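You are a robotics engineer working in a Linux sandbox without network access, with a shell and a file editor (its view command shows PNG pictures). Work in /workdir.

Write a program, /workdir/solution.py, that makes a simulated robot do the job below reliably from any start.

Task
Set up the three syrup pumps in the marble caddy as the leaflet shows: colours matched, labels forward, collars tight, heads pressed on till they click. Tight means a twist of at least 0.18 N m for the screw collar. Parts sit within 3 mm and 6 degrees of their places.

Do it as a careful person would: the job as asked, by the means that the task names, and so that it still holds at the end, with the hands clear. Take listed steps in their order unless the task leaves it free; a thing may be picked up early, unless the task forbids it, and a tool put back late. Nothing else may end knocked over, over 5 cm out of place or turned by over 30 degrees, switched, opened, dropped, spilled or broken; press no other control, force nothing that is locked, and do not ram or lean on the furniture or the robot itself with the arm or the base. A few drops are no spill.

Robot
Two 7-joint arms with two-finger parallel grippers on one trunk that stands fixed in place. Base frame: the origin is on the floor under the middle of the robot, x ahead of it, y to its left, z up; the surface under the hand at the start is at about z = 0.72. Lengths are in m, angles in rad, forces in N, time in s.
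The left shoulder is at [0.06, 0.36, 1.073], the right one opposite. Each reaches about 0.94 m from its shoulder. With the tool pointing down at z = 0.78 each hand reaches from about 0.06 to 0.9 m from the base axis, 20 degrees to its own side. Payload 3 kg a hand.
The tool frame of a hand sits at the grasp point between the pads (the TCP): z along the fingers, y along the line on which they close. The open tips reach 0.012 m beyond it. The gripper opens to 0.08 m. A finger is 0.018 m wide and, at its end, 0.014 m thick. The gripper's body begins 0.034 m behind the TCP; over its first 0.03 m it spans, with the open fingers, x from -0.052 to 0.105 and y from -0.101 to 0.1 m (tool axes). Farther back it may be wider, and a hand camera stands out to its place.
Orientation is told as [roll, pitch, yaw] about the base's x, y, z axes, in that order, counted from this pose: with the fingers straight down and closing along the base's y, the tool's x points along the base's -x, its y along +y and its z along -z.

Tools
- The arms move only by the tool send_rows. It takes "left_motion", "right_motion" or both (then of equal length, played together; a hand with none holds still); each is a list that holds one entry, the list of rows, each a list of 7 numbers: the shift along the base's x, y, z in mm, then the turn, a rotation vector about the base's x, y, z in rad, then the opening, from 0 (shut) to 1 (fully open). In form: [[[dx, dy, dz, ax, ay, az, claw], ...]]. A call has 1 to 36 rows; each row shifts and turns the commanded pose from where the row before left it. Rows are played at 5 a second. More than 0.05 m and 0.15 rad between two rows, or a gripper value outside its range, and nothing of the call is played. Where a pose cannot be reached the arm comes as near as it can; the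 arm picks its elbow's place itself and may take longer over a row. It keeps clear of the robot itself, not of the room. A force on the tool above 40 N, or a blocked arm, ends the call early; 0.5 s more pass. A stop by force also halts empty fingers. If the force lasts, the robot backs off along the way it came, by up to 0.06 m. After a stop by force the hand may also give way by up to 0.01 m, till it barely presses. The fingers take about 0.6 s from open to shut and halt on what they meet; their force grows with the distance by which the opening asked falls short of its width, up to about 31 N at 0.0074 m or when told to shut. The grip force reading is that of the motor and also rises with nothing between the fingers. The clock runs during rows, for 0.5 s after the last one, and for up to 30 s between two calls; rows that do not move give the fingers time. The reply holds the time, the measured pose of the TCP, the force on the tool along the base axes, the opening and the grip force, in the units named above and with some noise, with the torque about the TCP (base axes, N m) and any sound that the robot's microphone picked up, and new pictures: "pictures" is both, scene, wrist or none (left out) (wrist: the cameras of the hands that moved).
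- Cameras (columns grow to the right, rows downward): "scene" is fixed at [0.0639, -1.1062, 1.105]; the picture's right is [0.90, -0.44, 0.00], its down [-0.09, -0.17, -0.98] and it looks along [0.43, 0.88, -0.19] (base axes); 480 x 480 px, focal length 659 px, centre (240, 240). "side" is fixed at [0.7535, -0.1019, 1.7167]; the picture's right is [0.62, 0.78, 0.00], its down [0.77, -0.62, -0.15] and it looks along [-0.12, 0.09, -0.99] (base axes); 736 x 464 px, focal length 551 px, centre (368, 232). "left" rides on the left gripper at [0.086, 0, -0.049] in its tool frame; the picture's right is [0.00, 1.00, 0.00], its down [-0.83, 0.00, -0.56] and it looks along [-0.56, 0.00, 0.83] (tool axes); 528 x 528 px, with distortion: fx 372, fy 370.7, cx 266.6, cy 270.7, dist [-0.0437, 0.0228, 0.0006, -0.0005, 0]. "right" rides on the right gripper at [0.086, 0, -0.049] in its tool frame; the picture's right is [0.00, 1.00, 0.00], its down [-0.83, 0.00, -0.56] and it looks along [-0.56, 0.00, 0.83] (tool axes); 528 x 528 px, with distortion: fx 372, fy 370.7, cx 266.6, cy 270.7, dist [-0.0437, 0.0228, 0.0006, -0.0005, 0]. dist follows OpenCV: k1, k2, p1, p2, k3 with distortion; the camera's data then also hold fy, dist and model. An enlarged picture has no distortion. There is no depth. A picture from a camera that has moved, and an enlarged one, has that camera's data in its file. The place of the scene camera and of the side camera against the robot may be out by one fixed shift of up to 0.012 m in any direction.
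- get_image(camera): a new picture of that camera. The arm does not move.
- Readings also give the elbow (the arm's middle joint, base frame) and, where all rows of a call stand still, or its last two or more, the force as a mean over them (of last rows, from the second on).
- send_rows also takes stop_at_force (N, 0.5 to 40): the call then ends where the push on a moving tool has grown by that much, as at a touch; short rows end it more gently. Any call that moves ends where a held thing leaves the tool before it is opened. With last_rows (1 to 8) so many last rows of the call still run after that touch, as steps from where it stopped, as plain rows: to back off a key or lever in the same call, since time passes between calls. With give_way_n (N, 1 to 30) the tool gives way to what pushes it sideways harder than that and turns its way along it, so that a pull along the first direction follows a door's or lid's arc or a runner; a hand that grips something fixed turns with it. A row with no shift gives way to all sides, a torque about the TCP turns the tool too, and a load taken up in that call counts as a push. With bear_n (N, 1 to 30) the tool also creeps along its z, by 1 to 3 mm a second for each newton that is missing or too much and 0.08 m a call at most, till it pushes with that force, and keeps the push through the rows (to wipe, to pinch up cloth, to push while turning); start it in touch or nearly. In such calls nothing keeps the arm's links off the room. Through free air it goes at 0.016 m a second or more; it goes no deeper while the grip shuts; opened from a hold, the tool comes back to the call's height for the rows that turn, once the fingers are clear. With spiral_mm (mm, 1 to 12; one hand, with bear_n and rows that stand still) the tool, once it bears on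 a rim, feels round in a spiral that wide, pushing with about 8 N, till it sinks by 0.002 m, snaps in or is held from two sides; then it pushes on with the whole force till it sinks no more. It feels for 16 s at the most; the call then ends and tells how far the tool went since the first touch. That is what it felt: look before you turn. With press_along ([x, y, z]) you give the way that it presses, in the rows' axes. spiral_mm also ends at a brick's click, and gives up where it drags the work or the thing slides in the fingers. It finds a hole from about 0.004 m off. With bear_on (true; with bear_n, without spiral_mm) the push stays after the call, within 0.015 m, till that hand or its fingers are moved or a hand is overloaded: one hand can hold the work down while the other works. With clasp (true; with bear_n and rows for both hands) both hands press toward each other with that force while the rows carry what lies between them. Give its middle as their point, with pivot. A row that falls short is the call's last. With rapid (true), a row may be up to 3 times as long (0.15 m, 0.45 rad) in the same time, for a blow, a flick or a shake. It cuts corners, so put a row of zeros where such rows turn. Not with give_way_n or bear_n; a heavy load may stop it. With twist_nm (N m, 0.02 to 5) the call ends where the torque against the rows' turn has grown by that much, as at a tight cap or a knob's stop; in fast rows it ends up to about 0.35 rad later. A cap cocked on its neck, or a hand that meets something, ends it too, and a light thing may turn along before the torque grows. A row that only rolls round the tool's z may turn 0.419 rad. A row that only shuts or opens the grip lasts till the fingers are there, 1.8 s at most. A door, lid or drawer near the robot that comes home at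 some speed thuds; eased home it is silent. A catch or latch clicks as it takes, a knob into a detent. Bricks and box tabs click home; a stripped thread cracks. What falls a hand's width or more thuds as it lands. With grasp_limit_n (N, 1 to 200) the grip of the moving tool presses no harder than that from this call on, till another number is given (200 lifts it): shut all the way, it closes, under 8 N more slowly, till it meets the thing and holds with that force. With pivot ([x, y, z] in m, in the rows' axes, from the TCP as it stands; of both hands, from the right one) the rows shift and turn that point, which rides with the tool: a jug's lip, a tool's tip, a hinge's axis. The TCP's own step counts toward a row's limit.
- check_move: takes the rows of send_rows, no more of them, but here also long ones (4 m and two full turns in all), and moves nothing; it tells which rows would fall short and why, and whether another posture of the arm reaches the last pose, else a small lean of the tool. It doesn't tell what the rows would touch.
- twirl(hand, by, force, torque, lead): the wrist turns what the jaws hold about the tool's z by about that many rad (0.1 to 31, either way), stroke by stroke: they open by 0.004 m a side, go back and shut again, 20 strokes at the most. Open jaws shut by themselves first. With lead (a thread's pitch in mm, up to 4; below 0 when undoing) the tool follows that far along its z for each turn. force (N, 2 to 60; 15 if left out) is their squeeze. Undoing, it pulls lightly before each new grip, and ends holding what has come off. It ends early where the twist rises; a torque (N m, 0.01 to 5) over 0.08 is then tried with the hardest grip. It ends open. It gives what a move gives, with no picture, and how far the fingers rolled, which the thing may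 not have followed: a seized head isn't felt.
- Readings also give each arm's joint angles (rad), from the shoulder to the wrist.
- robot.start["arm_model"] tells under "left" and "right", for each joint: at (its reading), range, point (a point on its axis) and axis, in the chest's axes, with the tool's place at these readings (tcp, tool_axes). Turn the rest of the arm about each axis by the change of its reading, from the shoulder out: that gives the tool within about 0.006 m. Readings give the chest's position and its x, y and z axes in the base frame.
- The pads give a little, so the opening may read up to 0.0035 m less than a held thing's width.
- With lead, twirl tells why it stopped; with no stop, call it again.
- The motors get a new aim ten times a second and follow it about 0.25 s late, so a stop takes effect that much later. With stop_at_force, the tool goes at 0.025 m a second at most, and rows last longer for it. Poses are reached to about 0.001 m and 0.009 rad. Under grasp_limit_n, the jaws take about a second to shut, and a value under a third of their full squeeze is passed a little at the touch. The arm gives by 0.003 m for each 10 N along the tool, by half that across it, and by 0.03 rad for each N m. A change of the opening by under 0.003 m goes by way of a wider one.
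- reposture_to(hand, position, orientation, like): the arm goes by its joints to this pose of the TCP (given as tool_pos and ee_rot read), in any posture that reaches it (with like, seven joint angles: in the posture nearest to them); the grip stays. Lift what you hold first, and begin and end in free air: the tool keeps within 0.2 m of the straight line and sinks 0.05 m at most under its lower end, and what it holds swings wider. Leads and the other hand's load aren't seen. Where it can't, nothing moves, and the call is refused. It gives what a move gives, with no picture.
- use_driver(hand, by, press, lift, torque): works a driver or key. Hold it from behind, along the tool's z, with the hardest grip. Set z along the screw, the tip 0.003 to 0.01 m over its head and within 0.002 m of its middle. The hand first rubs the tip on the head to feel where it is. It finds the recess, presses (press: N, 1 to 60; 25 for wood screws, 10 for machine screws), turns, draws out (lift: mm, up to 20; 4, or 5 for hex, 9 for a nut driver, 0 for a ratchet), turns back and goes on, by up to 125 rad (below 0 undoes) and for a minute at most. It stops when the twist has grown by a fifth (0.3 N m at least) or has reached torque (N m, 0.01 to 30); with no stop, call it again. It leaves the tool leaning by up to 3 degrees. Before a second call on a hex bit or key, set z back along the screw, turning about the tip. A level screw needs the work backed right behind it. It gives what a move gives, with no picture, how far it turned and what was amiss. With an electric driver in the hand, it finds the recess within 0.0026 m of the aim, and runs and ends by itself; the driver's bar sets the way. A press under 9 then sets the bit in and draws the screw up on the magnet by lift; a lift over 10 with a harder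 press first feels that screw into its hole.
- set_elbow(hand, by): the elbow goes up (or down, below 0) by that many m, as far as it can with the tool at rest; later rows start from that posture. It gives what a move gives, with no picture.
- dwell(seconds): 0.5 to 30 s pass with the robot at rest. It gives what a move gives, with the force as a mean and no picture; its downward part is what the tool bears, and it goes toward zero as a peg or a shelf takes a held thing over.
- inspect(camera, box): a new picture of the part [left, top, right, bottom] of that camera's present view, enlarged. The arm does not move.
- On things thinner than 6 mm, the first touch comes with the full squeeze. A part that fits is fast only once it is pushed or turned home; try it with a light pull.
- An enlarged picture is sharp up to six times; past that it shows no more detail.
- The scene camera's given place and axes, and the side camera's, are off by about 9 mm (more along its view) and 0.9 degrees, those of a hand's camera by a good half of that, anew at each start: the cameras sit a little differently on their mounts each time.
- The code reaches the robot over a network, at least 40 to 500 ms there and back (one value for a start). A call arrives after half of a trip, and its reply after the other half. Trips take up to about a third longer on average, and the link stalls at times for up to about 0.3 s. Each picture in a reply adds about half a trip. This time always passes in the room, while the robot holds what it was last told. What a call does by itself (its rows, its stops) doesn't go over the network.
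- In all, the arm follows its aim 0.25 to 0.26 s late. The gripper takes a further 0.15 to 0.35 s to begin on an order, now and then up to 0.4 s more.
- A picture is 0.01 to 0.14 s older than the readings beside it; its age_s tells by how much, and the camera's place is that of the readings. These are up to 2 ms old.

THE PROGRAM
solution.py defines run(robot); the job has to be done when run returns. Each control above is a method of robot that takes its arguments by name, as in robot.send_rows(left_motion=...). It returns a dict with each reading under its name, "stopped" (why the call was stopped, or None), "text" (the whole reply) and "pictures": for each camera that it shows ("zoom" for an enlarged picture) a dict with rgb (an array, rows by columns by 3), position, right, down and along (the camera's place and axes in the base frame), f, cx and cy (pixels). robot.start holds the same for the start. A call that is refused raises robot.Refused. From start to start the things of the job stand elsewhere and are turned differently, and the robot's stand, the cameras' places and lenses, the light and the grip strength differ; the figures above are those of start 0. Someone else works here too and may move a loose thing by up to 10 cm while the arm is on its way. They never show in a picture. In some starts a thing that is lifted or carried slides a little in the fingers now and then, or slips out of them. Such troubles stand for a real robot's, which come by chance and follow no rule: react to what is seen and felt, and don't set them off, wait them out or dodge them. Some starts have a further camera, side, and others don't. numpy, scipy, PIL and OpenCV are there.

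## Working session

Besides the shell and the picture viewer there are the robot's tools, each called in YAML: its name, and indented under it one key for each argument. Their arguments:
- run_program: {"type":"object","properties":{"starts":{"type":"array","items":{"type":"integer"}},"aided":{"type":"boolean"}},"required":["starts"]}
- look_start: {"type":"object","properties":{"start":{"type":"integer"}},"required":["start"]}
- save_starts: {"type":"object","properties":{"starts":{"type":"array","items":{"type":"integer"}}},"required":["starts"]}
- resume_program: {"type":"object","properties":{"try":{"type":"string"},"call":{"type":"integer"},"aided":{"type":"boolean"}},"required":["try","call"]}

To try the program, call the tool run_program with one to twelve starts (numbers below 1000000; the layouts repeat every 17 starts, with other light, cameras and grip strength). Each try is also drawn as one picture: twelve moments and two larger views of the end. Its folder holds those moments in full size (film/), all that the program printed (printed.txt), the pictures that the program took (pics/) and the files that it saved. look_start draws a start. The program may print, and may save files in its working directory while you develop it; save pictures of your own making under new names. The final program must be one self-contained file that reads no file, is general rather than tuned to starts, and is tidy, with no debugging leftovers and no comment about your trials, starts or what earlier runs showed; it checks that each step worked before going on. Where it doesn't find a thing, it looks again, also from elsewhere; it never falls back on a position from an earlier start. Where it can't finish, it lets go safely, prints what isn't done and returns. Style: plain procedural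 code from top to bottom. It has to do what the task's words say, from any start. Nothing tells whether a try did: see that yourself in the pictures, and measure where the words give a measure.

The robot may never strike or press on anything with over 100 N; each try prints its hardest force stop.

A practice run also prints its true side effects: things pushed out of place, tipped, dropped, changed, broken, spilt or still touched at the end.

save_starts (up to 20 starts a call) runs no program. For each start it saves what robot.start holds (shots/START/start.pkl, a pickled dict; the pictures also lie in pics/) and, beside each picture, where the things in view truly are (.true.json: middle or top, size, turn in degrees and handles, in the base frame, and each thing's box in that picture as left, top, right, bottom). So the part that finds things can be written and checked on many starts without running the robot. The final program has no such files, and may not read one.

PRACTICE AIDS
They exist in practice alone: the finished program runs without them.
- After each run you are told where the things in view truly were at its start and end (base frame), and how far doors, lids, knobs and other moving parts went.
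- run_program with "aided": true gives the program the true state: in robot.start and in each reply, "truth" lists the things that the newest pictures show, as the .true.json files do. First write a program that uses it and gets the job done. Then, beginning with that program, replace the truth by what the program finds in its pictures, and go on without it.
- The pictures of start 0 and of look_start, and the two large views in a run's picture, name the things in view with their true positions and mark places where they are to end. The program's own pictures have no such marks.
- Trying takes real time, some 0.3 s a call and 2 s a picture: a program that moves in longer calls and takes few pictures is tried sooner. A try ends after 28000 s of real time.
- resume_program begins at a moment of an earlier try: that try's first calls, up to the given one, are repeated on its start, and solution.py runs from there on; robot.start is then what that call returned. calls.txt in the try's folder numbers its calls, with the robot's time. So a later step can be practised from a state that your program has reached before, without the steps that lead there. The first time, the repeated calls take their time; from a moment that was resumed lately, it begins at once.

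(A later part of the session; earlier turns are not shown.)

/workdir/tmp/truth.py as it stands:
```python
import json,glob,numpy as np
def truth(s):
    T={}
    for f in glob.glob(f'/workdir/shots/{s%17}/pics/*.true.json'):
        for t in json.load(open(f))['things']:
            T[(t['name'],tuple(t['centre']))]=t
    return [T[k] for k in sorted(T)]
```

run_program:
  starts: [51,53,54,55,56,57,78]
  aided: false

```text
start 51: the program ran to its end; ended at 1394 s after 702 calls; force stops 0; side effects: none; picture: runs/026_start51/film.png
truly, at the start (base frame, m): marble syrup caddy middle [0.655, -0.055, 0.737], turned -90.0 degrees; square chocolate bottle middle [0.67, 0.138, 0.784], turned 92.0 degrees; brown neck ring middle [0.467, -0.108, 0.724], turned -105.0 degrees; syrup pump middle [0.58, 0.203, 0.801], turned -90.0 degrees; square caramel bottle middle [0.754, 0.022, 0.784], turned 0.0 degrees; orange neck ring middle [0.54, -0.068, 0.724], turned -141.0 degrees; syrup pump middle [0.645, 0.203, 0.801], turned -90.0 degrees; square vanilla bottle middle [0.503, 0.114, 0.784], turned 60.0 degrees; yellow neck ring middle [0.775, -0.147, 0.724], turned 0.0 degrees; syrup pump middle [0.71, 0.203, 0.801], turned -90.0 degrees; screw collar middle [0.697, -0.318, 0.729], turned -134.0 degrees; pump head middle [0.591, -0.331, 0.732], turned 15.0 degrees; screw collar middle [0.561, -0.241, 0.729], turned -19.0 degrees; pump head middle [0.459, -0.273, 0.732], turned 94.0 degrees; screw collar middle [0.522, 0.002, 0.729], turned -136.0 degrees; pump head middle [0.673, -0.231, 0.732], turned 18.0 degrees
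truly, at the end (base frame, m): marble syrup caddy middle [0.655, -0.055, 0.737], turned -90.0 degrees; square chocolate bottle middle [0.655, 0.03, 0.794], turned -92.0 degrees; brown neck ring middle [0.655, 0.03, 0.834], turned -81.0 degrees; syrup pump middle [0.656, -0.14, 0.819], turned -82.0 degrees; square caramel bottle middle [0.655, -0.055, 0.794], turned -93.0 degrees; orange neck ring middle [0.655, -0.055, 0.834], turned 161.0 degrees; syrup pump middle [0.656, 0.03, 0.819], turned -126.0 degrees; square vanilla bottle middle [0.656, -0.14, 0.794], turned -92.0 degrees; yellow neck ring middle [0.656, -0.141, 0.834], turned 33.0 degrees; syrup pump middle [0.655, -0.055, 0.819], turned -143.0 degrees; screw collar middle [0.655, 0.03, 0.853], turned -22.0 degrees; pump head middle [0.643, 0.03, 0.89], turned -90.0 degrees; screw collar middle [0.656, -0.14, 0.853], turned -27.0 degrees; pump head middle [0.643, -0.055, 0.89], turned -90.0 degrees; screw collar middle [0.655, -0.055, 0.853], turned -118.0 degrees; pump head middle [0.643, -0.141, 0.89], turned -88.0 degrees

start 53: the program ran to its end; ended at 1883 s after 794 calls; force stops 0; side effects: none; picture: runs/026_start53/film.png
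truly, at the start (base frame, m): marble syrup caddy middle [0.653, 0.101, 0.737], turned -90.0 degrees; square chocolate bottle middle [0.435, 0.03, 0.784], turned -176.0 degrees; brown neck ring middle [0.436, 0.101, 0.724], turned 52.0 degrees; syrup pump middle [0.463, 0.32, 0.801], turned -87.0 degrees; square caramel bottle middle [0.747, -0.044, 0.784], turned 111.0 degrees; orange neck ring middle [0.787, 0.251, 0.724], turned -171.0 degrees; syrup pump middle [0.528, 0.323, 0.801], turned -87.0 degrees; square vanilla bottle middle [0.544, 0.161, 0.784], turned -95.0 degrees; yellow neck ring middle [0.691, 0.337, 0.724], turned -1.0 degrees; syrup pump middle [0.593, 0.326, 0.801], turned -87.0 degrees; screw collar middle [0.458, -0.109, 0.729], turned -131.0 degrees; pump head middle [0.587, -0.099, 0.732], turned 46.0 degrees; screw collar middle [0.746, 0.05, 0.729], turned 94.0 degrees; pump head middle [0.723, -0.12, 0.732], turned 126.0 degrees; screw collar middle [0.755, 0.194, 0.729], turned -3.0 degrees; pump head middle [0.663, -0.082, 0.732], turned -170.0 degrees
truly, at the end (base frame, m): marble syrup caddy middle [0.653, 0.101, 0.737], turned -90.0 degrees; square chocolate bottle middle [0.652, 0.186, 0.794], turned -91.0 degrees; brown neck ring middle [0.653, 0.186, 0.834], turned 97.0 degrees; syrup pump middle [0.652, 0.185, 0.819], turned -98.0 degrees; square caramel bottle middle [0.653, 0.101, 0.794], turned -92.0 degrees; orange neck ring middle [0.654, 0.101, 0.834], turned 117.0 degrees; syrup pump middle [0.653, 0.101, 0.819], turned -110.0 degrees; square vanilla bottle middle [0.654, 0.016, 0.794], turned -91.0 degrees; yellow neck ring middle [0.654, 0.017, 0.834], turned 81.0 degrees; syrup pump middle [0.655, 0.016,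 0.819], turned -115.0 degrees; screw collar middle [0.654, 0.016, 0.853], turned -161.0 degrees; pump head middle [0.64, 0.185, 0.89], turned -89.0 degrees; screw collar middle [0.653, 0.101, 0.853], turned -131.0 degrees; pump head middle [0.642, 0.017, 0.89], turned -90.0 degrees; screw collar middle [0.652, 0.186, 0.853], turned 54.0 degrees; pump head middle [0.64, 0.101, 0.89], turned -89.0 degrees
the caramel bottle isn't where it was

start 54: the program ran to its end; ended at 2170 s after 1016 calls; force stops 0; side effects: none; picture: runs/026_start54/film.png
truly, at the start (base frame, m): marble syrup caddy middle [0.803, -0.013, 0.737], turned 83.0 degrees; square chocolate bottle middle [0.598, 0.156, 0.784], turned -93.0 degrees; brown neck ring middle [0.679, -0.026, 0.724], turned -26.0 degrees; syrup pump middle [0.6, 0.251, 0.801], turned -87.0 degrees; square caramel bottle middle [0.775, 0.177, 0.784], turned -67.0 degrees; orange neck ring middle [0.584, 0.066, 0.724], turned 175.0 degrees; syrup pump middle [0.665, 0.254, 0.801], turned -87.0 degrees; square vanilla bottle middle [0.681, 0.05, 0.784], turned -8.0 degrees; yellow neck ring middle [0.621, -0.309, 0.724], turned -164.0 degrees; syrup pump middle [0.729, 0.257, 0.801], turned -87.0 degrees; screw collar middle [0.903, -0.29, 0.729], turned -133.0 degrees; pump head middle [0.549, -0.34, 0.732], turned 85.0 degrees; screw collar middle [0.803, -0.255, 0.729], turned -80.0 degrees; pump head middle [0.683, -0.24, 0.732], turned 12.0 degrees; screw collar middle [0.601, -0.076, 0.729], turned -83.0 degrees; pump head middle [0.592, -0.143, 0.732], turned -75.0 degrees
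truly, at the end (base frame, m): marble syrup caddy middle [0.803, -0.013, 0.737], turned 83.0 degrees; square chocolate bottle middle [0.792, -0.098, 0.794], turned 80.0 degrees; brown neck ring middle [0.792, -0.097, 0.834], turned -8.0 degrees; syrup pump middle [0.792, -0.097, 0.819], turned -95.0 degrees; square caramel bottle middle [0.803, -0.014, 0.794], turned 81.0 degrees; orange neck ring middle [0.804, -0.014, 0.834], turned 149.0 degrees; syrup pump middle [0.814, 0.071, 0.819], turned -90.0 degrees; square vanilla bottle middle [0.814, 0.071, 0.794], turned 80.0 degrees; yellow neck ring middle [0.814, 0.072, 0.834], turned -127.0 degrees; syrup pump middle [0.803, -0.013, 0.819], turned -89.0 degrees; screw collar middle [0.803, -0.014, 0.853], turned -13.0 degrees; pump head middle [0.78, -0.095, 0.89], turned -100.0 degrees; screw collar middle [0.792, -0.098, 0.853], turned -108.0 degrees; pump head middle [0.791, -0.011, 0.89], turned -97.0 degrees; screw collar middle [0.814, 0.071, 0.853], turned -39.0 degrees; pump head middle [0.801, 0.072, 0.89], turned -96.0 degrees
a collar isn't where it was

start 55: the program ran to its end; ended at 2367 s after 993 calls; force stops 0; side effects: none; picture: runs/026_start55/film.png
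truly, at the start (base frame, m): marble syrup caddy middle [0.625, -0.029, 0.737], turned -86.0 degrees; square chocolate bottle middle [0.765, -0.02, 0.784], turned -161.0 degrees; brown neck ring middle [0.698, 0.16, 0.724], turned 26.0 degrees; syrup pump middle [0.574, 0.256, 0.801], turned -92.0 degrees; square caramel bottle middle [0.499, 0.109, 0.784], turned -166.0 degrees; orange neck ring middle [0.454, -0.025, 0.724], turned -110.0 degrees; syrup pump middle [0.639, 0.254, 0.801], turned -92.0 degrees; square vanilla bottle middle [0.727, 0.056, 0.784], turned -68.0 degrees; yellow neck ring middle [0.539, -0.23, 0.724], turned -33.0 degrees; syrup pump middle [0.704, 0.252, 0.801], turned -92.0 degrees; screw collar middle [0.467, -0.25, 0.729], turned 36.0 degrees; pump head middle [0.821, -0.229, 0.732], turned 72.0 degrees; screw collar middle [0.638, -0.205, 0.729], turned -67.0 degrees; pump head middle [0.773, -0.093, 0.732], turned -61.0 degrees; screw collar middle [0.706, -0.211, 0.729], turned 89.0 degrees; pump head middle [0.688, -0.311, 0.732], turned 124.0 degrees
truly, at the end (base frame, m): marble syrup caddy middle [0.625, -0.029, 0.737], turned -86.0 degrees; square chocolate bottle middle [0.62, 0.055, 0.794], turned -88.0 degrees; brown neck ring middle [0.62, 0.056, 0.834], turned -130.0 degrees; syrup pump middle [0.62, 0.056, 0.819], turned -141.0 degrees; square caramel bottle middle [0.625, -0.029, 0.794], turned -89.0 degrees; orange neck ring middle [0.626, -0.03, 0.834], turned -123.0 degrees; syrup pump middle [0.626, -0.03, 0.819], turned -173.0 degrees; square vanilla bottle middle [0.631, -0.114, 0.794], turned -88.0 degrees; yellow neck ring middle [0.631, -0.114, 0.834], turned -38.0 degrees; syrup pump middle [0.631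, -0.114, 0.819], turned -148.0 degrees; screw collar middle [0.631, -0.114, 0.853], turned 34.0 degrees; pump head middle [0.607, 0.054, 0.89], turned -81.0 degrees; screw collar middle [0.625, -0.029, 0.853], turned -138.0 degrees; pump head middle [0.618, -0.115, 0.89], turned -87.0 degrees; screw collar middle [0.62, 0.055, 0.853], turned 140.0 degrees; pump head middle [0.688, -0.311, 0.732], turned 124.0 degrees
there is no room to take a head
there is no room to take a head
there is no room to take a head
there is no room to take a head
there is no room to take a head
there is no room to take a head
not done: the head in pocket 2

start 56: the program ran to its end; ended at 1720 s after 743 calls; force stops 0; side effects: none; picture: runs/026_start56/film.png
truly, at the start (base frame, m): marble syrup caddy middle [0.671, -0.056, 0.737], turned -92.0 degrees; square chocolate bottle middle [0.726, 0.124, 0.784], turned 23.0 degrees; brown neck ring middle [0.577, 0.027, 0.724], turned -137.0 degrees; syrup pump middle [0.581, 0.203, 0.801], turned -92.0 degrees; square caramel bottle middle [0.473, 0.169, 0.784], turned 42.0 degrees; orange neck ring middle [0.54, -0.187, 0.724], turned -147.0 degrees; syrup pump middle [0.646, 0.202, 0.801], turned -92.0 degrees; square vanilla bottle middle [0.784, -0.147, 0.784], turned -52.0 degrees; yellow neck ring middle [0.537, -0.278, 0.724], turned -36.0 degrees; syrup pump middle [0.711, 0.2, 0.801], turned -92.0 degrees; screw collar middle [0.474, 0.062, 0.729], turned 11.0 degrees; pump head middle [0.447, -0.269, 0.732], turned -161.0 degrees; screw collar middle [0.701, -0.258, 0.729], turned 13.0 degrees; pump head middle [0.78, -0.298, 0.732], turned 119.0 degrees; screw collar middle [0.759, -0.035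, 0.729], turned 90.0 degrees; pump head middle [0.669, -0.359, 0.732], turned -93.0 degrees
truly, at the end (base frame, m): marble syrup caddy middle [0.671, -0.056, 0.737], turned -92.0 degrees; square chocolate bottle middle [0.674, 0.029, 0.794], turned -93.0 degrees; brown neck ring middle [0.674, 0.028, 0.834], turned -79.0 degrees; syrup pump middle [0.669, -0.142, 0.819], turned -75.0 degrees; square caramel bottle middle [0.672, -0.056, 0.794], turned -93.0 degrees; orange neck ring middle [0.671, -0.057, 0.834], turned -139.0 degrees; syrup pump middle [0.674, 0.028, 0.819], turned -110.0 degrees; square vanilla bottle middle [0.669, -0.141, 0.794], turned -94.0 degrees; yellow neck ring middle [0.669, -0.142, 0.834], turned -28.0 degrees; syrup pump middle [0.672, -0.057, 0.819], turned -114.0 degrees; screw collar middle [0.672, -0.056, 0.853], turned 17.0 degrees; pump head middle [0.662, 0.028, 0.89], turned -92.0 degrees; screw collar middle [0.669, -0.141, 0.853], turned -24.0 degrees; pump head middle [0.659, -0.056, 0.89], turned -93.0 degrees; screw collar middle [0.674, 0.029, 0.853], turned 88.0 degrees; pump head middle [0.656, -0.141, 0.89], turned -92.0 degrees

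start 57: the program ran to its end; ended at 1677 s after 795 calls; force stops 0; side effects: none; picture: runs/026_start57/film.png
truly, at the start (base frame, m): marble syrup caddy middle [0.689, -0.07, 0.737], turned -90.0 degrees; square chocolate bottle middle [0.486, -0.068, 0.784], turned 109.0 degrees; brown neck ring middle [0.825, -0.143, 0.724], turned 51.0 degrees; syrup pump middle [0.745, 0.208, 0.801], turned -91.0 degrees; square caramel bottle middle [0.82, 0.123, 0.784], turned 171.0 degrees; orange neck ring middle [0.606, 0.075, 0.724], turned 9.0 degrees; syrup pump middle [0.81, 0.206, 0.801], turned -91.0 degrees; square vanilla bottle middle [0.839, 0.033, 0.784], turned -65.0 degrees; yellow neck ring middle [0.588, -0.238, 0.724], turned 110.0 degrees; syrup pump middle [0.875, 0.205, 0.801], turned -91.0 degrees; screw collar middle [0.596, -0.065, 0.729], turned 46.0 degrees; pump head middle [0.813, -0.202, 0.732], turned -85.0 degrees; screw collar middle [0.787, -0.042, 0.729], turned -131.0 degrees; pump head middle [0.457, 0.001, 0.732], turned 66.0 degrees; screw collar middle [0.46, -0.344, 0.729], turned -48.0 degrees; pump head middle [0.463, -0.199, 0.732], turned -42.0 degrees
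truly, at the end (base frame, m): marble syrup caddy middle [0.689, -0.07, 0.737], turned -90.0 degrees; square chocolate bottle middle [0.689, 0.015, 0.794], turned -92.0 degrees; brown neck ring middle [0.689, 0.015, 0.834], turned 64.0 degrees; syrup pump middle [0.689, 0.015, 0.819], turned -113.0 degrees; square caramel bottle middle [0.69, -0.07, 0.794], turned -91.0 degrees; orange neck ring middle [0.69, -0.07, 0.834], turned 80.0 degrees; syrup pump middle [0.69, -0.071, 0.819], turned -116.0 degrees; square vanilla bottle middle [0.689, -0.156, 0.794], turned -92.0 degrees; yellow neck ring middle [0.688, -0.155, 0.834], turned 113.0 degrees; syrup pump middle [0.689, -0.155, 0.819], turned -128.0 degrees; screw collar middle [0.69, -0.07, 0.853], turned 94.0 degrees; pump head middle [0.676, -0.155, 0.89], turned -91.0 degrees; screw collar middle [0.689, 0.015, 0.853], turned -141.0 degrees; pump head middle [0.677, -0.07, 0.89], turned -90.0 degrees; screw collar middle [0.689, -0.156, 0.853], turned -55.0 degrees; pump head middle [0.677, 0.015, 0.89], turned -90.0 degrees

start 78: the program ran to its end; ended at 1479 s after 722 calls; force stops 0; side effects: none; picture: runs/026_start78/film.png
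truly, at the start (base frame, m): marble syrup caddy middle [0.658, -0.061, 0.737], turned -81.0 degrees; square chocolate bottle middle [0.815, 0.003, 0.784], turned -32.0 degrees; brown neck ring middle [0.806, -0.326, 0.724], turned 175.0 degrees; syrup pump middle [0.624, 0.203, 0.801], turned -90.0 degrees; square caramel bottle middle [0.45, 0.073, 0.784], turned 5.0 degrees; orange neck ring middle [0.519, 0.056, 0.724], turned 53.0 degrees; syrup pump middle [0.689, 0.203, 0.801], turned -90.0 degrees; square vanilla bottle middle [0.622, 0.125, 0.784], turned -115.0 degrees; yellow neck ring middle [0.748, -0.252, 0.724], turned -48.0 degrees; syrup pump middle [0.754, 0.204, 0.801], turned -90.0 degrees; screw collar middle [0.604, -0.259, 0.729], turned -14.0 degrees; pump head middle [0.601, -0.344, 0.732], turned -15.0 degrees; screw collar middle [0.528, -0.137, 0.729], turned -176.0 degrees; pump head middle [0.829, -0.259, 0.732], turned 39.0 degrees; screw collar middle [0.817, 0.115, 0.729], turned 73.0 degrees; pump head middle [0.778, -0.117, 0.732], turned 163.0 degrees
truly, at the end (base frame, m): marble syrup caddy middle [0.658, -0.061, 0.737], turned -81.0 degrees; square chocolate bottle middle [0.645, 0.023, 0.794], turned -83.0 degrees; brown neck ring middle [0.646, 0.023, 0.834], turned -27.0 degrees; syrup pump middle [0.67, -0.146, 0.819], turned -121.0 degrees; square caramel bottle middle [0.658, -0.061, 0.794], turned -83.0 degrees; orange neck ring middle [0.658, -0.061, 0.834], turned 137.0 degrees; syrup pump middle [0.645, 0.023, 0.819], turned -148.0 degrees; square vanilla bottle middle [0.67, -0.145, 0.794], turned -83.0 degrees; yellow neck ring middle [0.67, -0.146, 0.834], turned -126.0 degrees; syrup pump middle [0.658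, -0.061, 0.819], turned -138.0 degrees; screw collar middle [0.67, -0.145, 0.853], turned -65.0 degrees; pump head middle [0.633, 0.021, 0.89], turned -81.0 degrees; screw collar middle [0.645, 0.023, 0.853], turned 89.0 degrees; pump head middle [0.658, -0.147, 0.89], turned -82.0 degrees; screw collar middle [0.658, -0.061, 0.853], turned 29.0 degrees; pump head middle [0.646, -0.063, 0.89], turned -82.0 degrees
```

```bash
cd /workdir; for s in 51 53 54 55 56 57 78; do echo == $s; grep -E "TROUBLE|reply|END|SLID|straighten|  over" runs/026_start$s/out.txt | cut -c1-220; done; grep -A17 "stock table" runs/026_start54/out.txt | head -20
```

```text
== 51
 288  118   straighten [0.291, 0.012, 0.058, 1.976, -0.002, 1.15, 1.745] None
1254  635     reply: None snap
1325  667     reply: None snap
1381  697     reply: None snap
1394  702 END real 2025 s cpu 167 15 done
== 53
 332   98   straighten [0.578, 0.017, 0.147, 1.97, -0.003, 1.155, -1.806] None
 676  276 TROUBLE the caramel bottle isn't where it was
1715  721     reply: None snap
1797  757     reply: None snap
1811  762   straighten [0.243, 0.017, 0.098, 1.972, -0.003, 1.152, -0.089] None
1865  789     reply: None snap
1883  794 END real 2414 s cpu 242 15 done
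== 54
 857  388   straighten [0.833, -0.058, 0.005, 2.1, 0.052, 0.958, -0.323] None
1338  616 TROUBLE a collar isn't where it was
1422  643   straighten [0.148, 0.14, 0.052, 1.782, 0.03, 1.417, 0.197] None
1939  913   straighten [0.162, 0.045, 0.002, 1.929, 0.152, 1.223, 1.159] None
1997  941     reply: None snap
2076  976     reply: None snap
2151 1010     reply: None snap
2170 1016 END real 2748 s cpu 211 15 done
== 55
 228   73   straighten [0.269, -0.009, 0.099, 2.014, -0.024, 1.091, 0.38] None
 674  311   straighten [0.063, 0.017, 0.103, 1.97, 0.002, 1.155, -0.358] None
1435  701     reply: None snap
1495  729     reply: None snap
1502  732 TROUBLE there is no room to take a head
1636  779 TROUBLE there is no room to take a head
1803  829 TROUBLE there is no room to take a head
1851  836   straighten [0.061, 0.141, 0.072, 1.78, 0.016, 1.422, 0.127] None
1924  862   straighten [0.127, 0.141, 0.072, 1.78, 0.033, 1.419, 0.188] None
1980  883 TROUBLE there is no room to take a head
2146  933 TROUBLE there is no room to take a head
2195  940   straighten [0.086, 0.141, 0.044, 1.778, 0.021, 1.426, 0.126] None
2265  965   over (array([0.461, 0.276, 1.081]), array([-0.002,  0.398,  0.005])) [-1.281, -0.705, 1.216, 2.161, 0.546, 1.707, -0.337]
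2269  967   straighten [0.124, 0.14, 0.075, 1.782, 0.031, 1.417, 0.192] None
2325  988 TROUBLE there is no room to take a head
2367  993 END real 2952 s cpu 431 14 done
== 56
 670  274   straighten [0.164, 0.014, 0.099, 1.976, -0.003, 1.147, -0.782] None
1505  652     reply: None snap
1572  682     reply: None snap
1705  738     reply: None snap
1720  743 END real 2226 s cpu 170 15 done
== 57
 456  167   straighten [0.353, 0.017, 0.3, 1.97, -0.005, 1.154, -0.827] None
1538  729     reply: None snap
1591  755     reply: None snap
1662  790     reply: None snap
1677  795 END real 2161 s cpu 182 15 done
== 78
 338  141   straighten [0.445, -0.061, 0.003, 2.108, -0.002, 0.944, 0.009] None
1330  655     reply: None snap
1407  689     reply: None snap
1464  717     reply: None snap
1479  722 END real 2074 s cpu 173 15 done
 139   48 stock table 0.7198 [0, 1, 2] 
   a caddy [802.786 -13.901 719.803] 83 
   the caramel bottle [775.335 176.752 719.803] -66 
   the chocolate bottle [597.767 156.391 719.803] -94 
   the vanilla bottle [680.61   50.264 719.803] -6 
   a pump [729.27  256.868 727.803] 0 
   a pump [664.316 253.922 727.803] 0 
   a pump [599.768 250.809 727.803] 0 
   a collar [ 803.    -255.     719.803] 0 
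   a collar [ 902.329 -290.328  719.803] 0 
   a collar [601.017 -75.907 719.803] 0 
   the vanilla ring [ 620.274 -309.211  719.803] 0 
   the caramel ring [583.761  65.582 719.803] 0 
   the chocolate ring [679.161 -26.623 719.803] 0 
   a head [ 536.37  -339.079  719.803] 87 
   a head [ 681.089 -227.846  719.803] 10 
   a head [ 604.922 -139.52   719.803] -76
 139   48 transfer the caramel bottle [0.775 0.177 0.72 ] {'cost': 2.78, 'hand': 'left', 'pitch': 0.0, 'grip': 'bottle', 'pick_yaw': 6.02, 'place_yaw': 11.26, 'spot': [0.41, 0.08, 0.72]}
--
1482  664 stock table 0.7198 [0, 1, 2] 
```

View /workdir/runs/026_start54/film.png

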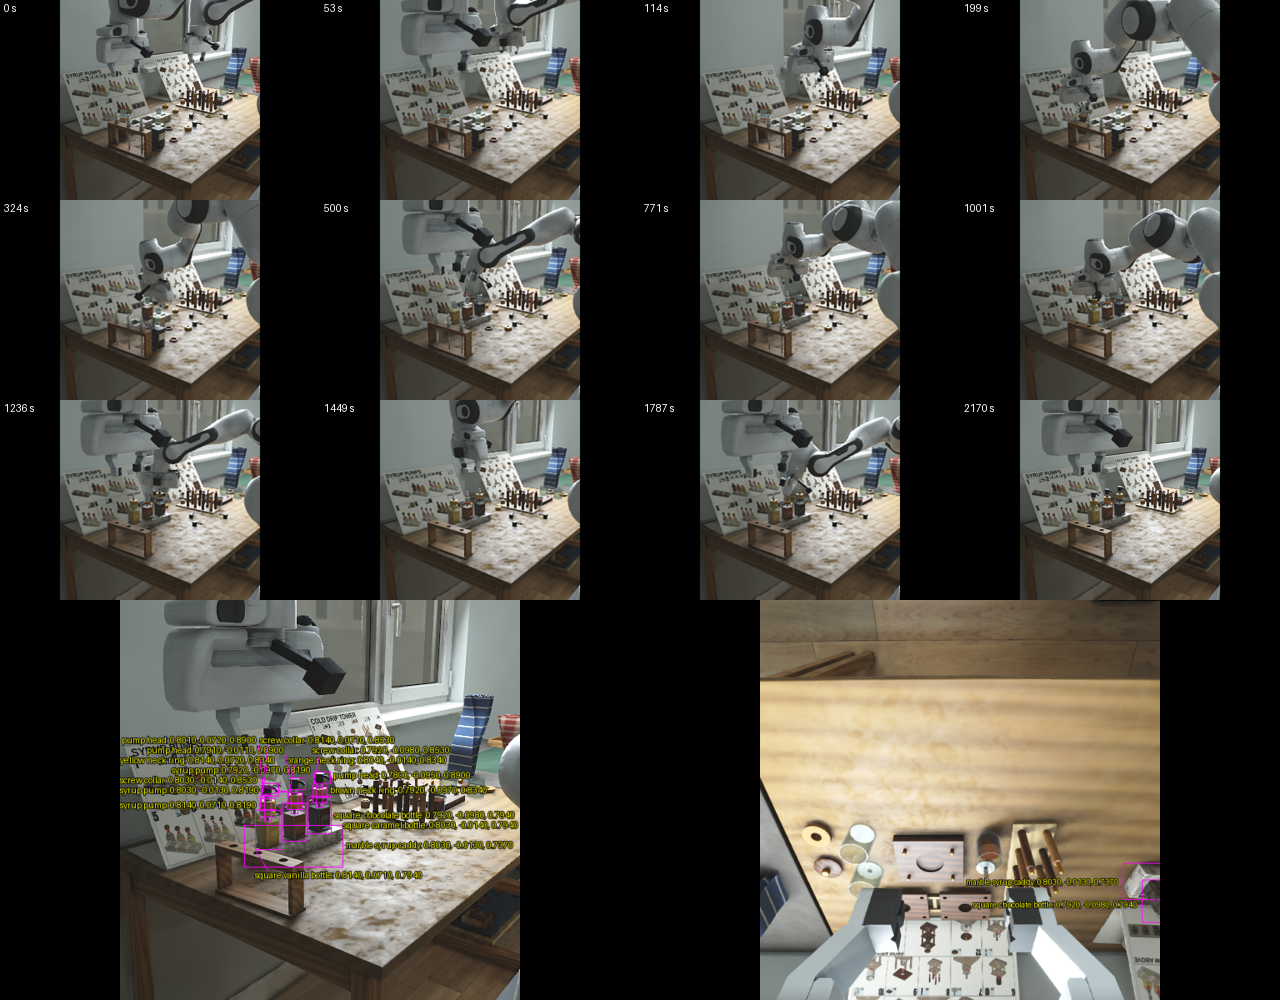

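```bash
cd /workdir && sed -n '/1338  616 TROUBLE/,$p' runs/026_start54/out.txt | head -40 | cut -c1-200; echo; sed -n '/1435  701/,$p' runs/026_start55/out.txt | head -70 | cut -c1-250
```

```text
1338  616 TROUBLE a collar isn't where it was
1340  617   scene 0.0509 (array([ 0.903, -0.29 ,  0.761]), array([0.   , 0.497, 2.709])) #92
1422  643   straighten [0.148, 0.14, 0.052, 1.782, 0.03, 1.417, 0.197] None
1426  645   travel left [0.46  0.275 1.08 ] [ 0.   0.4 -0. ] miss [-0.1 -0.3 -0.8] [0.001 0.003 0.   ] [0.133, -0.175, 0.042, 2.199, 0.073, 1.515, 0.154]
1482  664   find caddy [0.868 0.666 0.592]
1482  664   stack the chocolate collar 0.90
1482  664   stack the caramel pump 0.79
1482  664   stack the vanilla collar 0.92
1482  664   find collar [1.383 0.623 0.499 0.484 0.449 0.443 0.419 0.406 0.357 0.342]
1482  664   find head [1.221 1.162 1.127 0.577 0.532 0.525 0.426 0.346]
1482  664   shades []
1482  664   shades []
1482  664 stock table 0.7198 [0, 1, 2] 
   a caddy [802.666 -13.962 719.803] -97 
   the caramel bottle [801.953 -13.485 729.803] -98 
   the chocolate bottle [812.922  69.595 729.803] -97 
   the vanilla bottle [791.336 -98.574 729.803] -97 
   the caramel pump [801.135 -13.485 745.803] 179 
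   the vanilla pump [790.874 -98.392 745.803] 179 
   the chocolate pump [812.841  69.648 745.803] 174 
   the chocolate collar [814.103  70.989 843.603] 165 
   the vanilla collar [791.269 -98.139 843.603] -120 
   the vanilla ring [790.618 -97.652 829.803] -140 
   the caramel ring [802.913 -14.719 829.803] 155 
   the chocolate ring [812.593  70.306 829.803] -165 
   a collar [ 818.169 -302.925  719.803] 0 
   a head [ 536.402 -339.132  719.803] 87 
   a head [ 681.144 -228.003  719.803] 10 
   a head [ 605.355 -139.647  719.803] -77
1482  664 transfer a collar [ 0.818 -0.303  0.72 ] {'cost': 4.15, 'hand': 'right', 'pitch': -0.2, 'grip': 'collar', 'pick_yaw': 4.8, 'place_yaw': 0.61, 'pocket': 1}
1532  669   travel right [ 0.818 -0.303  0.823] [ 0.    -0.2   -1.484] miss [0.831 0.025 0.797] [ 0.002 -0.001  0.001] [-0.031, 1.011, 0.227, 1.162, -0.463, 1.03, 1.826]
1532  669   confirm a collar 1.34 1.34 [ 0.819 -0.303  0.72 ] shift [ 0.791 -0.171  0.   ] 0.0 #93
1537  670   confirm a collar 1.39 1.30 [ 0.819 -0.303  0.72 ] shift [0.181 0.187 0.   ] 0.0 #94
1542  674   down [-0.14  -0.291 -0.103] [0.5, 0.1, 0.6]
1544  675   shut 0.0338 38.7
1557  679   travel right [ 0.801 -0.013  0.95 ] [ 0.    -0.201  0.611] miss [ 0.038  0.326 -0.7  ] [0.    0.002 0.002] [0.08, 1.049, 0.672, 0.969, -0.604, 1.093, 0.035]
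1557  679   hold 0.0 1.03 1.03 0.0338 #95
1557  679   confirm the caramel pump 0.75 0.75 [ 0.804 -0.013  0.746] shift [2.77  0.594 0.   ] 0.0 #96
1560  680   hold 0.0 1.11 1.11 0.0338 #97
1560  680   confirm the caramel pump 0.78 0.74 [ 0.804 -0.012  0.746] shift [0.279 0.493 0.   ] 0.0 #98

1435  701     reply: None snap
1435  701   press 17 1 z 179.1 [-1.8, -2.3, 17.5]
1442  704   seated 1.08 [ 0.358 -0.306 -0.307]
1442  704   confirm the vanilla head 1.08 1.08 [ 0.631 -0.114  0.878] shift [ 0.069 -0.373  0.   ] -0.7 #109
1442  704   placed [ 0.121 -0.483] -0.6 True
1442  704 transfer a head [ 0.809 -0.224  0.72 ] {'cost': 4.03, 'hand': 'right', 'pitch': -0.1, 'grip': 'head', 'pick_yaw': 0.0, 'place_yaw': None, 'pocket': 0}
1454  706   travel right [ 0.809 -0.224  0.826] [ 0.  -0.1 -0. ] miss [-0.099  1.564  1.103] [ 0.002 -0.005 -0.004] [0.119, 0.922, 0.087, 1.326, -0.119, 0.796, 0.251]
1454  706   confirm a head 1.22 1.22 [ 0.81  -0.224  0.72 ] shift [0.398 0.037 0.   ] 1.8 #110
1458  707   confirm a head 1.20 1.08 [ 0.81  -0.224  0.72 ] shift [0.311 0.001 0.   ] 0.1 #111
1463  712   down [ 0.492 -0.073  0.403] [0.4, 0.2, 0.4]
1465  713   shut 0.0248 25.7
1480  718   travel right [0.619 0.054 0.954] [ 0.    -0.107  3.537] miss [ 0.1   -0.679  0.598] [ 0.002  0.003 -0.002] [0.059, 0.794, 0.796, 1.419, -0.531, 1.265, -2.621]
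1480  718   hold -1.0 0.96 0.96 0.0248 #112
1480  718   confirm the chocolate collar 1.10 1.10 [0.62  0.055 0.844] shift [0.178 0.247 0.   ] 0.0 #113
1483  719   hold -1.0 0.91 0.91 0.0248 #114
1483  719   confirm the chocolate collar 1.14 1.05 [0.62  0.055 0.844] shift [-0.053  0.127  0.   ] 0.0 #115
1493  728   insert [0. 0.] [-0.004  0.252]
1493  728   left 0.2
1495  729     reply: None snap
1495  729   press 17 1 z 179.5 [-2.5, -1.0, 16.7]
1502  732   seated 1.16 [-0.498 -0.775 -0.107]
1502  732   confirm the chocolate head 1.17 1.17 [0.62  0.055 0.878] shift [-0.442 -0.658  0.   ] 3.4 #116
1502  732   placed [-0.247  0.196] 3.3 True
1502  732 transfer a head [ 0.677 -0.319  0.72 ] {'cost': inf, 'hand': 'right', 'pitch': -0.6, 'grip': 'head', 'pick_yaw': 0.0, 'place_yaw': None, 'pocket': 1}
1502  732 TROUBLE there is no room to take a head
1506  733   scene 0.041 (array([0.62 , 0.056, 0.952]), array([ 0.   , -0.106,  3.536])) #117
1584  760   travel left [0.46  0.275 1.08 ] [ 0.   0.4 -0. ] miss [ 0.  -0.2  0.1] [0.003 0.003 0.003] [-0.005, -0.178, 0.173, 2.197, 0.091, 1.518, 0.14]
1636  779   find caddy [0.925 0.61  0.565]
1636  779   stack the chocolate head 1.18
1636  779   stack the caramel collar 0.98
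1636  779   stack the vanilla head 1.21
1636  779   find head [1.237 0.582 0.525 0.444 0.434 0.413 0.411 0.381 0.378 0.368]
1636  779   shades []
1636  779   shades []
1636  779 stock table 0.7200 [0, 1, 2] 
   a caddy [625.234 -28.737 719.997] -86 
   the caramel bottle [625.052 -28.629 729.997] -86 
   the vanilla bottle [ 631.188 -113.666  729.997] -86 
   the chocolate bottle [619.729  55.407 729.997] -86 
   the chocolate pump [619.645  57.067 745.997] -50 
   the caramel pump [625.293 -26.896 745.997] -75 
   the vanilla pump [ 631.538 -112.706  745.997] -55 
   the chocolate collar [619.935  55.075 843.797] 65 
   the caramel collar [624.958 -29.787 843.797] -50 
   the vanilla collar [ 630.685 -113.521  843.797] 10 
   the vanilla ring [ 630.767 -112.495  829.997] 10 
   the caramel ring [624.637 -28.772 829.997] -10 
   the chocolate ring [619.636  56.173 829.997] -155 
   the chocolate head [619.688  55.271 877.997] -83 
   the vanilla head [ 630.806 -114.004  877.997] -87 
   a head [ 677.299 -318.843  719.997] 126
1636  779 transfer a head [ 0.677 -0.319  0.72 ] {'cost': inf, 'hand': 'right', 'pitch': -0.6, 'grip': 'head', 'pick_yaw': 0.0, 'place_yaw': None, 'pocket': 1}
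1636  779 TROUBLE there is no room to take a head
1668  780   scene 0.0801 (array([0.79 , 0.266, 1.071]), array([ 0.002,  0.445, -3.102])) #118
1684  786   travel right [ 0.46  -0.305  1.08 ] [0.  0.4 0. ] miss [ 0.6  0.4 -0.3] [-0.007  0.    -0.004] [-1.222, -0.569, 1.164, 2.189, 0.422, 1.63, -0.293]
1751  810   travel left [0.46  0.275 1.08 ] [ 0.   0.4 -0. ] miss [-0.1  0.2  1.1] [-0.005 -0.004 -0.002] [-0.618, -0.25, 0.74, 2.199, 0.199, 1.531, 0.023]
1803  829   find caddy [0.934 0.613 0.575]
1803  829   stack the chocolate head 1.19
1803  829   stack the caramel collar 0.98
1803  829   stack the vanilla head 1.19
1803  829   find head [1.23  0.632 0.569 0.477 0.427 0.425 0.42  0.408 0.388 0.363]
1803  829   shades []
1803  829   shades []
1803  829 stock table 0.7200 [0, 1, 2] 
   a caddy [625.036 -28.931 719.997] -86 
   the caramel bottle [625.052 -28.629 729.997] -86 
   the vanilla bottle [ 631.188 -113.666  729.997] -86 
   the chocolate bottle [619.729  55.407 729.997] -86 
   the chocolate pump [619.645  57.067 745.997] -50 
   the caramel pump [625.293 -26.896 745.997] -75 
```

View /workdir/runs/026_start55/film.png

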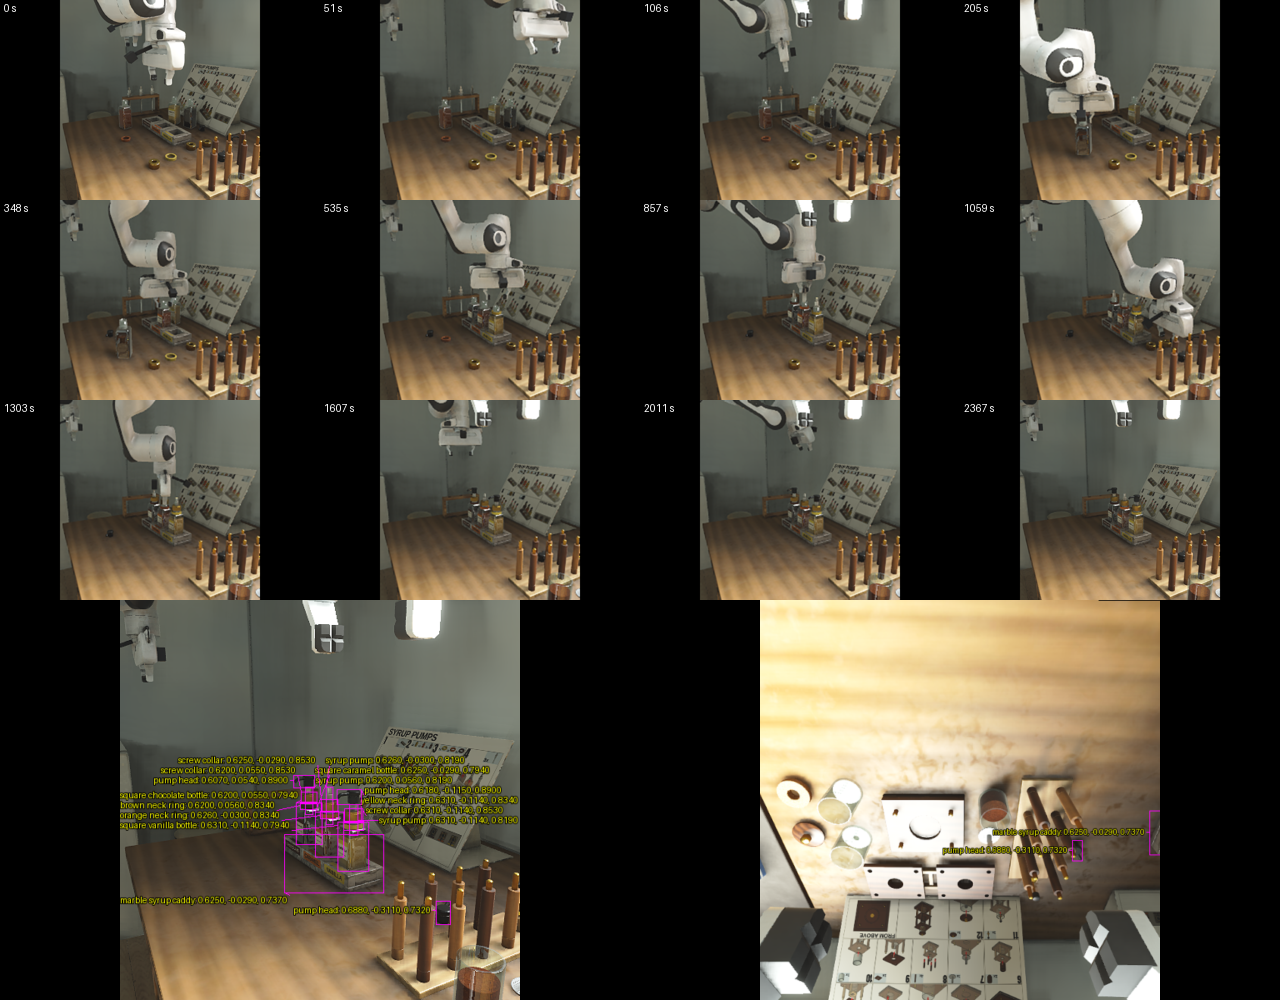

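```bash
cd /workdir && cat tmp/lib.py; cat tmp/k.py; cat tmp/t9.py; cat tmp/t17.py; ls tmp | head -80
```

```text
import sys,glob,pickle,time,os
for f in sorted(glob.glob('/workdir/src/[a-z]_*.py')): exec(compile(open(f).read(),f,'exec'))
from truth import truth
def note(*a,keep=None): print(*a)
np.set_printoptions(precision=2,suppress=True,linewidth=220)
SETS={int(d.split('start')[1])%17:d for d in glob.glob('/workdir/runs/01[234]_start*')}
def load(l):
    d=SETS[l]; S['mount']={h:np.zeros(6) for h in HANDS}; c=d+'/mount.pkl'
    if os.path.exists(c): S['mount']=pickle.load(open(c,'rb'))
    V=[make_view(h,{'pictures':{h:pic},h+'_tool_pos':p,h+'_ee_rot':a,h+'_gripper_width':0.08}) for h,pic,p,a,q,e in pickle.load(open(d+'/log.pkl','rb'))]
    if not os.path.exists(c):
        t=time.time(); ok=calibrate(V); pickle.dump(S['mount'],open(c,'wb')); print(l,ok,'%.1f'%(time.time()-t),S['mount']['right']*1000,S['mount']['left']*1000)
    return V
def save(f,im): cv2.imwrite(f,np.ascontiguousarray(im[...,::-1]))
def grid(ims,cols,f='/workdir/tmp/a.png'):
    ims=list(ims)
    while len(ims)%cols: ims.append(ims[0]*0)
    save(f,np.vstack([np.hstack(ims[i:i+cols]) for i in range(0,len(ims),cols)]))
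def true_things(l):
    T=[]
    for t in truth(l):
        n=t['name']; k=[w for w in ('caddy','bottle','ring','collar','head','pump') if w in n][0]
        p=np.array(t['centre'],float); p[2]-=t['size'][2]/2; y=np.radians(t['yaw'])
        if k=='head': p[:2]-=0.0125*np.array([np.sin(y),-np.cos(y)])
        c=[i for i,w in enumerate((('choc','brown'),('caramel','orange'),('vanilla','yellow'))) if any(q in n for q in w)]
        T.append(dict(kind=k,p=p,yaw=y,colour=c[0] if c else None))
    return T
X0=np.array([-1.79,-1.11,1.77,2.25,-1.84,-5.47,1.45,1.97,10.57,2.16,-6.48,-9.24])/1000
def old(run,i,w=0.08):
    tag,h,pic,(p,R)=pickle.load(open('/workdir/runs/%s_start0/log.pkl'%run,'rb'))[i]
    S['mount']={'left':X0[:6],'right':X0[6:]}
    return make_view(h,{'pictures':{h:pic},h+'_tool_pos':p,h+'_ee_rot':Rotation.from_matrix(R).as_euler('xyz'),h+'_gripper_width':w})
def overlay(v,items,size=500,half=None,gain=True):
    px=[edge_pixels(m,p,R,v)[1] for m,p,R in items]; a=np.vstack(px)
    if not len(a): return np.zeros((size,size,3),np.uint8)
    c=(a.min(0)+a.max(0))/2; h=half or (a.max(0)-a.min(0)).max()/2*1.25+4; k=size/2/h
    im=cv2.warpAffine(v['rgb'],np.array([[k,0,size/2-k*c[0]],[0,k,size/2-k*c[1]]]),(size,size),flags=cv2.INTER_CUBIC)
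    if gain: im=np.clip(255*(im/np.percentile(im,99.5))**0.7,0,255).astype(np.uint8)
    for q,col in zip(px,[(0,255,0),(255,0,255),(0,255,255),(255,0,0)]*4):
        for u in (q-c)*k+size/2: cv2.circle(im,(int(u[0]*16),int(u[1]*16)),16,col,-1,cv2.LINE_AA,4)
    return im
import sys; sys.path.insert(0,'/workdir/tmp')
from lib import *
def kept(run):
    K=pickle.load(open(glob.glob('/workdir/runs/%s*/kept.pkl'%run)[0],'rb'))
    return K
def full(v):
    v=dict(v); v['log']=cv2.GaussianBlur(np.log(v['rgb'].astype(np.float32)+10),(0,0),0.7); v['field']=edge_field(v['log']); return v
from lib import *
def world(l):
    T=true_things(l); S.update(table=0.72,held=None,colours=[0,1,2])
    S['things']=[dict(kind=q['kind'],p=q['p'],R=spin(q['yaw']),colour=q['colour'],pocket=None,moves=0) for q in T]
    S['caddy']=[t for t in S['things'] if t['kind']=='caddy'][0]
    P=np.load(SETS[l]+'/cloud.npy'); top=height_map(S['things'],False)
    S['clutter']=P[P[:,2]>np.maximum(widened(top,0.016)[cells(P)]+0.012,np.where(widened(top,0.03)[cells(P)]>0,0.745,0))]
    xy=np.array([t['p'][:2] for t in S['things']]); S['extent']=(xy.min(0),xy.max(0))
def apply(t,pl):
    o=' %.1f'%pl['cost']+('%s%+d'%(pl['hand'][0],round(pl['pitch']*10)) if pl['pitch'] else '')
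    if 'spot' in pl:
        t.update(p=pl['spot'],R=spin(pl['place_yaw']-pl['pick_yaw'])@t['R'],moves=t['moves']+1); return ' <%s%s @%.2f,%.2f>'%(pl['grip'][0],o,*pl['spot'][:2])
    t.update(p=over(t['kind'],pl['pocket'],DONE[t['kind']]),R=S['caddy']['R'],pocket=pl['pocket']); return o
def simulate():
    out=''
    while (t:=next_to_clear()): out+=apply(t,aside_plan(t,seat_costs(t,1)))
    for kind in STEPS:
        out+=' |'+kind[0].upper()
        while loose(kind): out+=apply(*next_transfer(kind))
    return out
if __name__=='__main__':
  for l in map(int,sys.argv[1:]):
    world(l); t0=time.time(); out=simulate()
    print(l,'%ds'%(time.time()-t0),out,flush=True)
from lib import *
import lib, cProfile, pstats
for l in map(int,sys.argv[1:]):
    V=load(l); lib.survey=lambda: V; lib.view_from=lambda *a: []; lib.calibrate=lambda v: None
    S.update(reply={'t':0},held=None,table=0.7205,things=[],caddy=None,colours=None,clutter=np.zeros((0,3)),extent=None)
    T=true_things(l); rf=refit; out={}
    def spy(thing,views,reach,lift=0.0):
        p,R,s=rf(thing,views,reach,lift); u=min(T,key=lambda u:np.linalg.norm(u['p']-p))
        if s>0.55: out.setdefault(thing['kind'],[]).append('%.2f %s %.0f(%.0f)'%(s,u['kind'],1000*np.linalg.norm((u['p']-p)[:2]),1000*np.linalg.norm((u['p']-thing['p'])[:2])))
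        return p,R,s
    lib.refit=spy; lib.note=lambda *a,keep=None: print(*a) if 'label' in a[0] else None
    pr=cProfile.Profile(); pr.enable(); take_stock(); pr.disable(); lib.refit=rf
    for k in out: print(l,k,out[k])

a.png
b.png
base.py
cal.py
cal2.py
cal3.py
e1.py
fingers.pkl
g1.py
g2.py
geo.py
heads.pkl
k.py
lib.py
m.py
m_left_0.png
m_left_1.png
m_right_0.png
m_right_1.png
m_scene_0.png
m_scene_1.png
m_side_0.png
m_side_1.png
mont.py
o1.txt
o2.txt
r.py
rep.py
show.py
survey0.py
survey1.py
t1.py
t10.py
t11.py
t12.py
t13.py
t14.py
t15.py
t16.py
t17.py
t18.py
t19.py
t2.py
t20.py
t21.py
t22.py
t23.py
t24.py
t25.py
t26.py
t27.py
t28.py
t29.py
t3.py
t30.py
t31.py
t32.py
t4.py
t5.py
t6.py
t7.py
t8.py
t9.py
top.txt
truth.py
```

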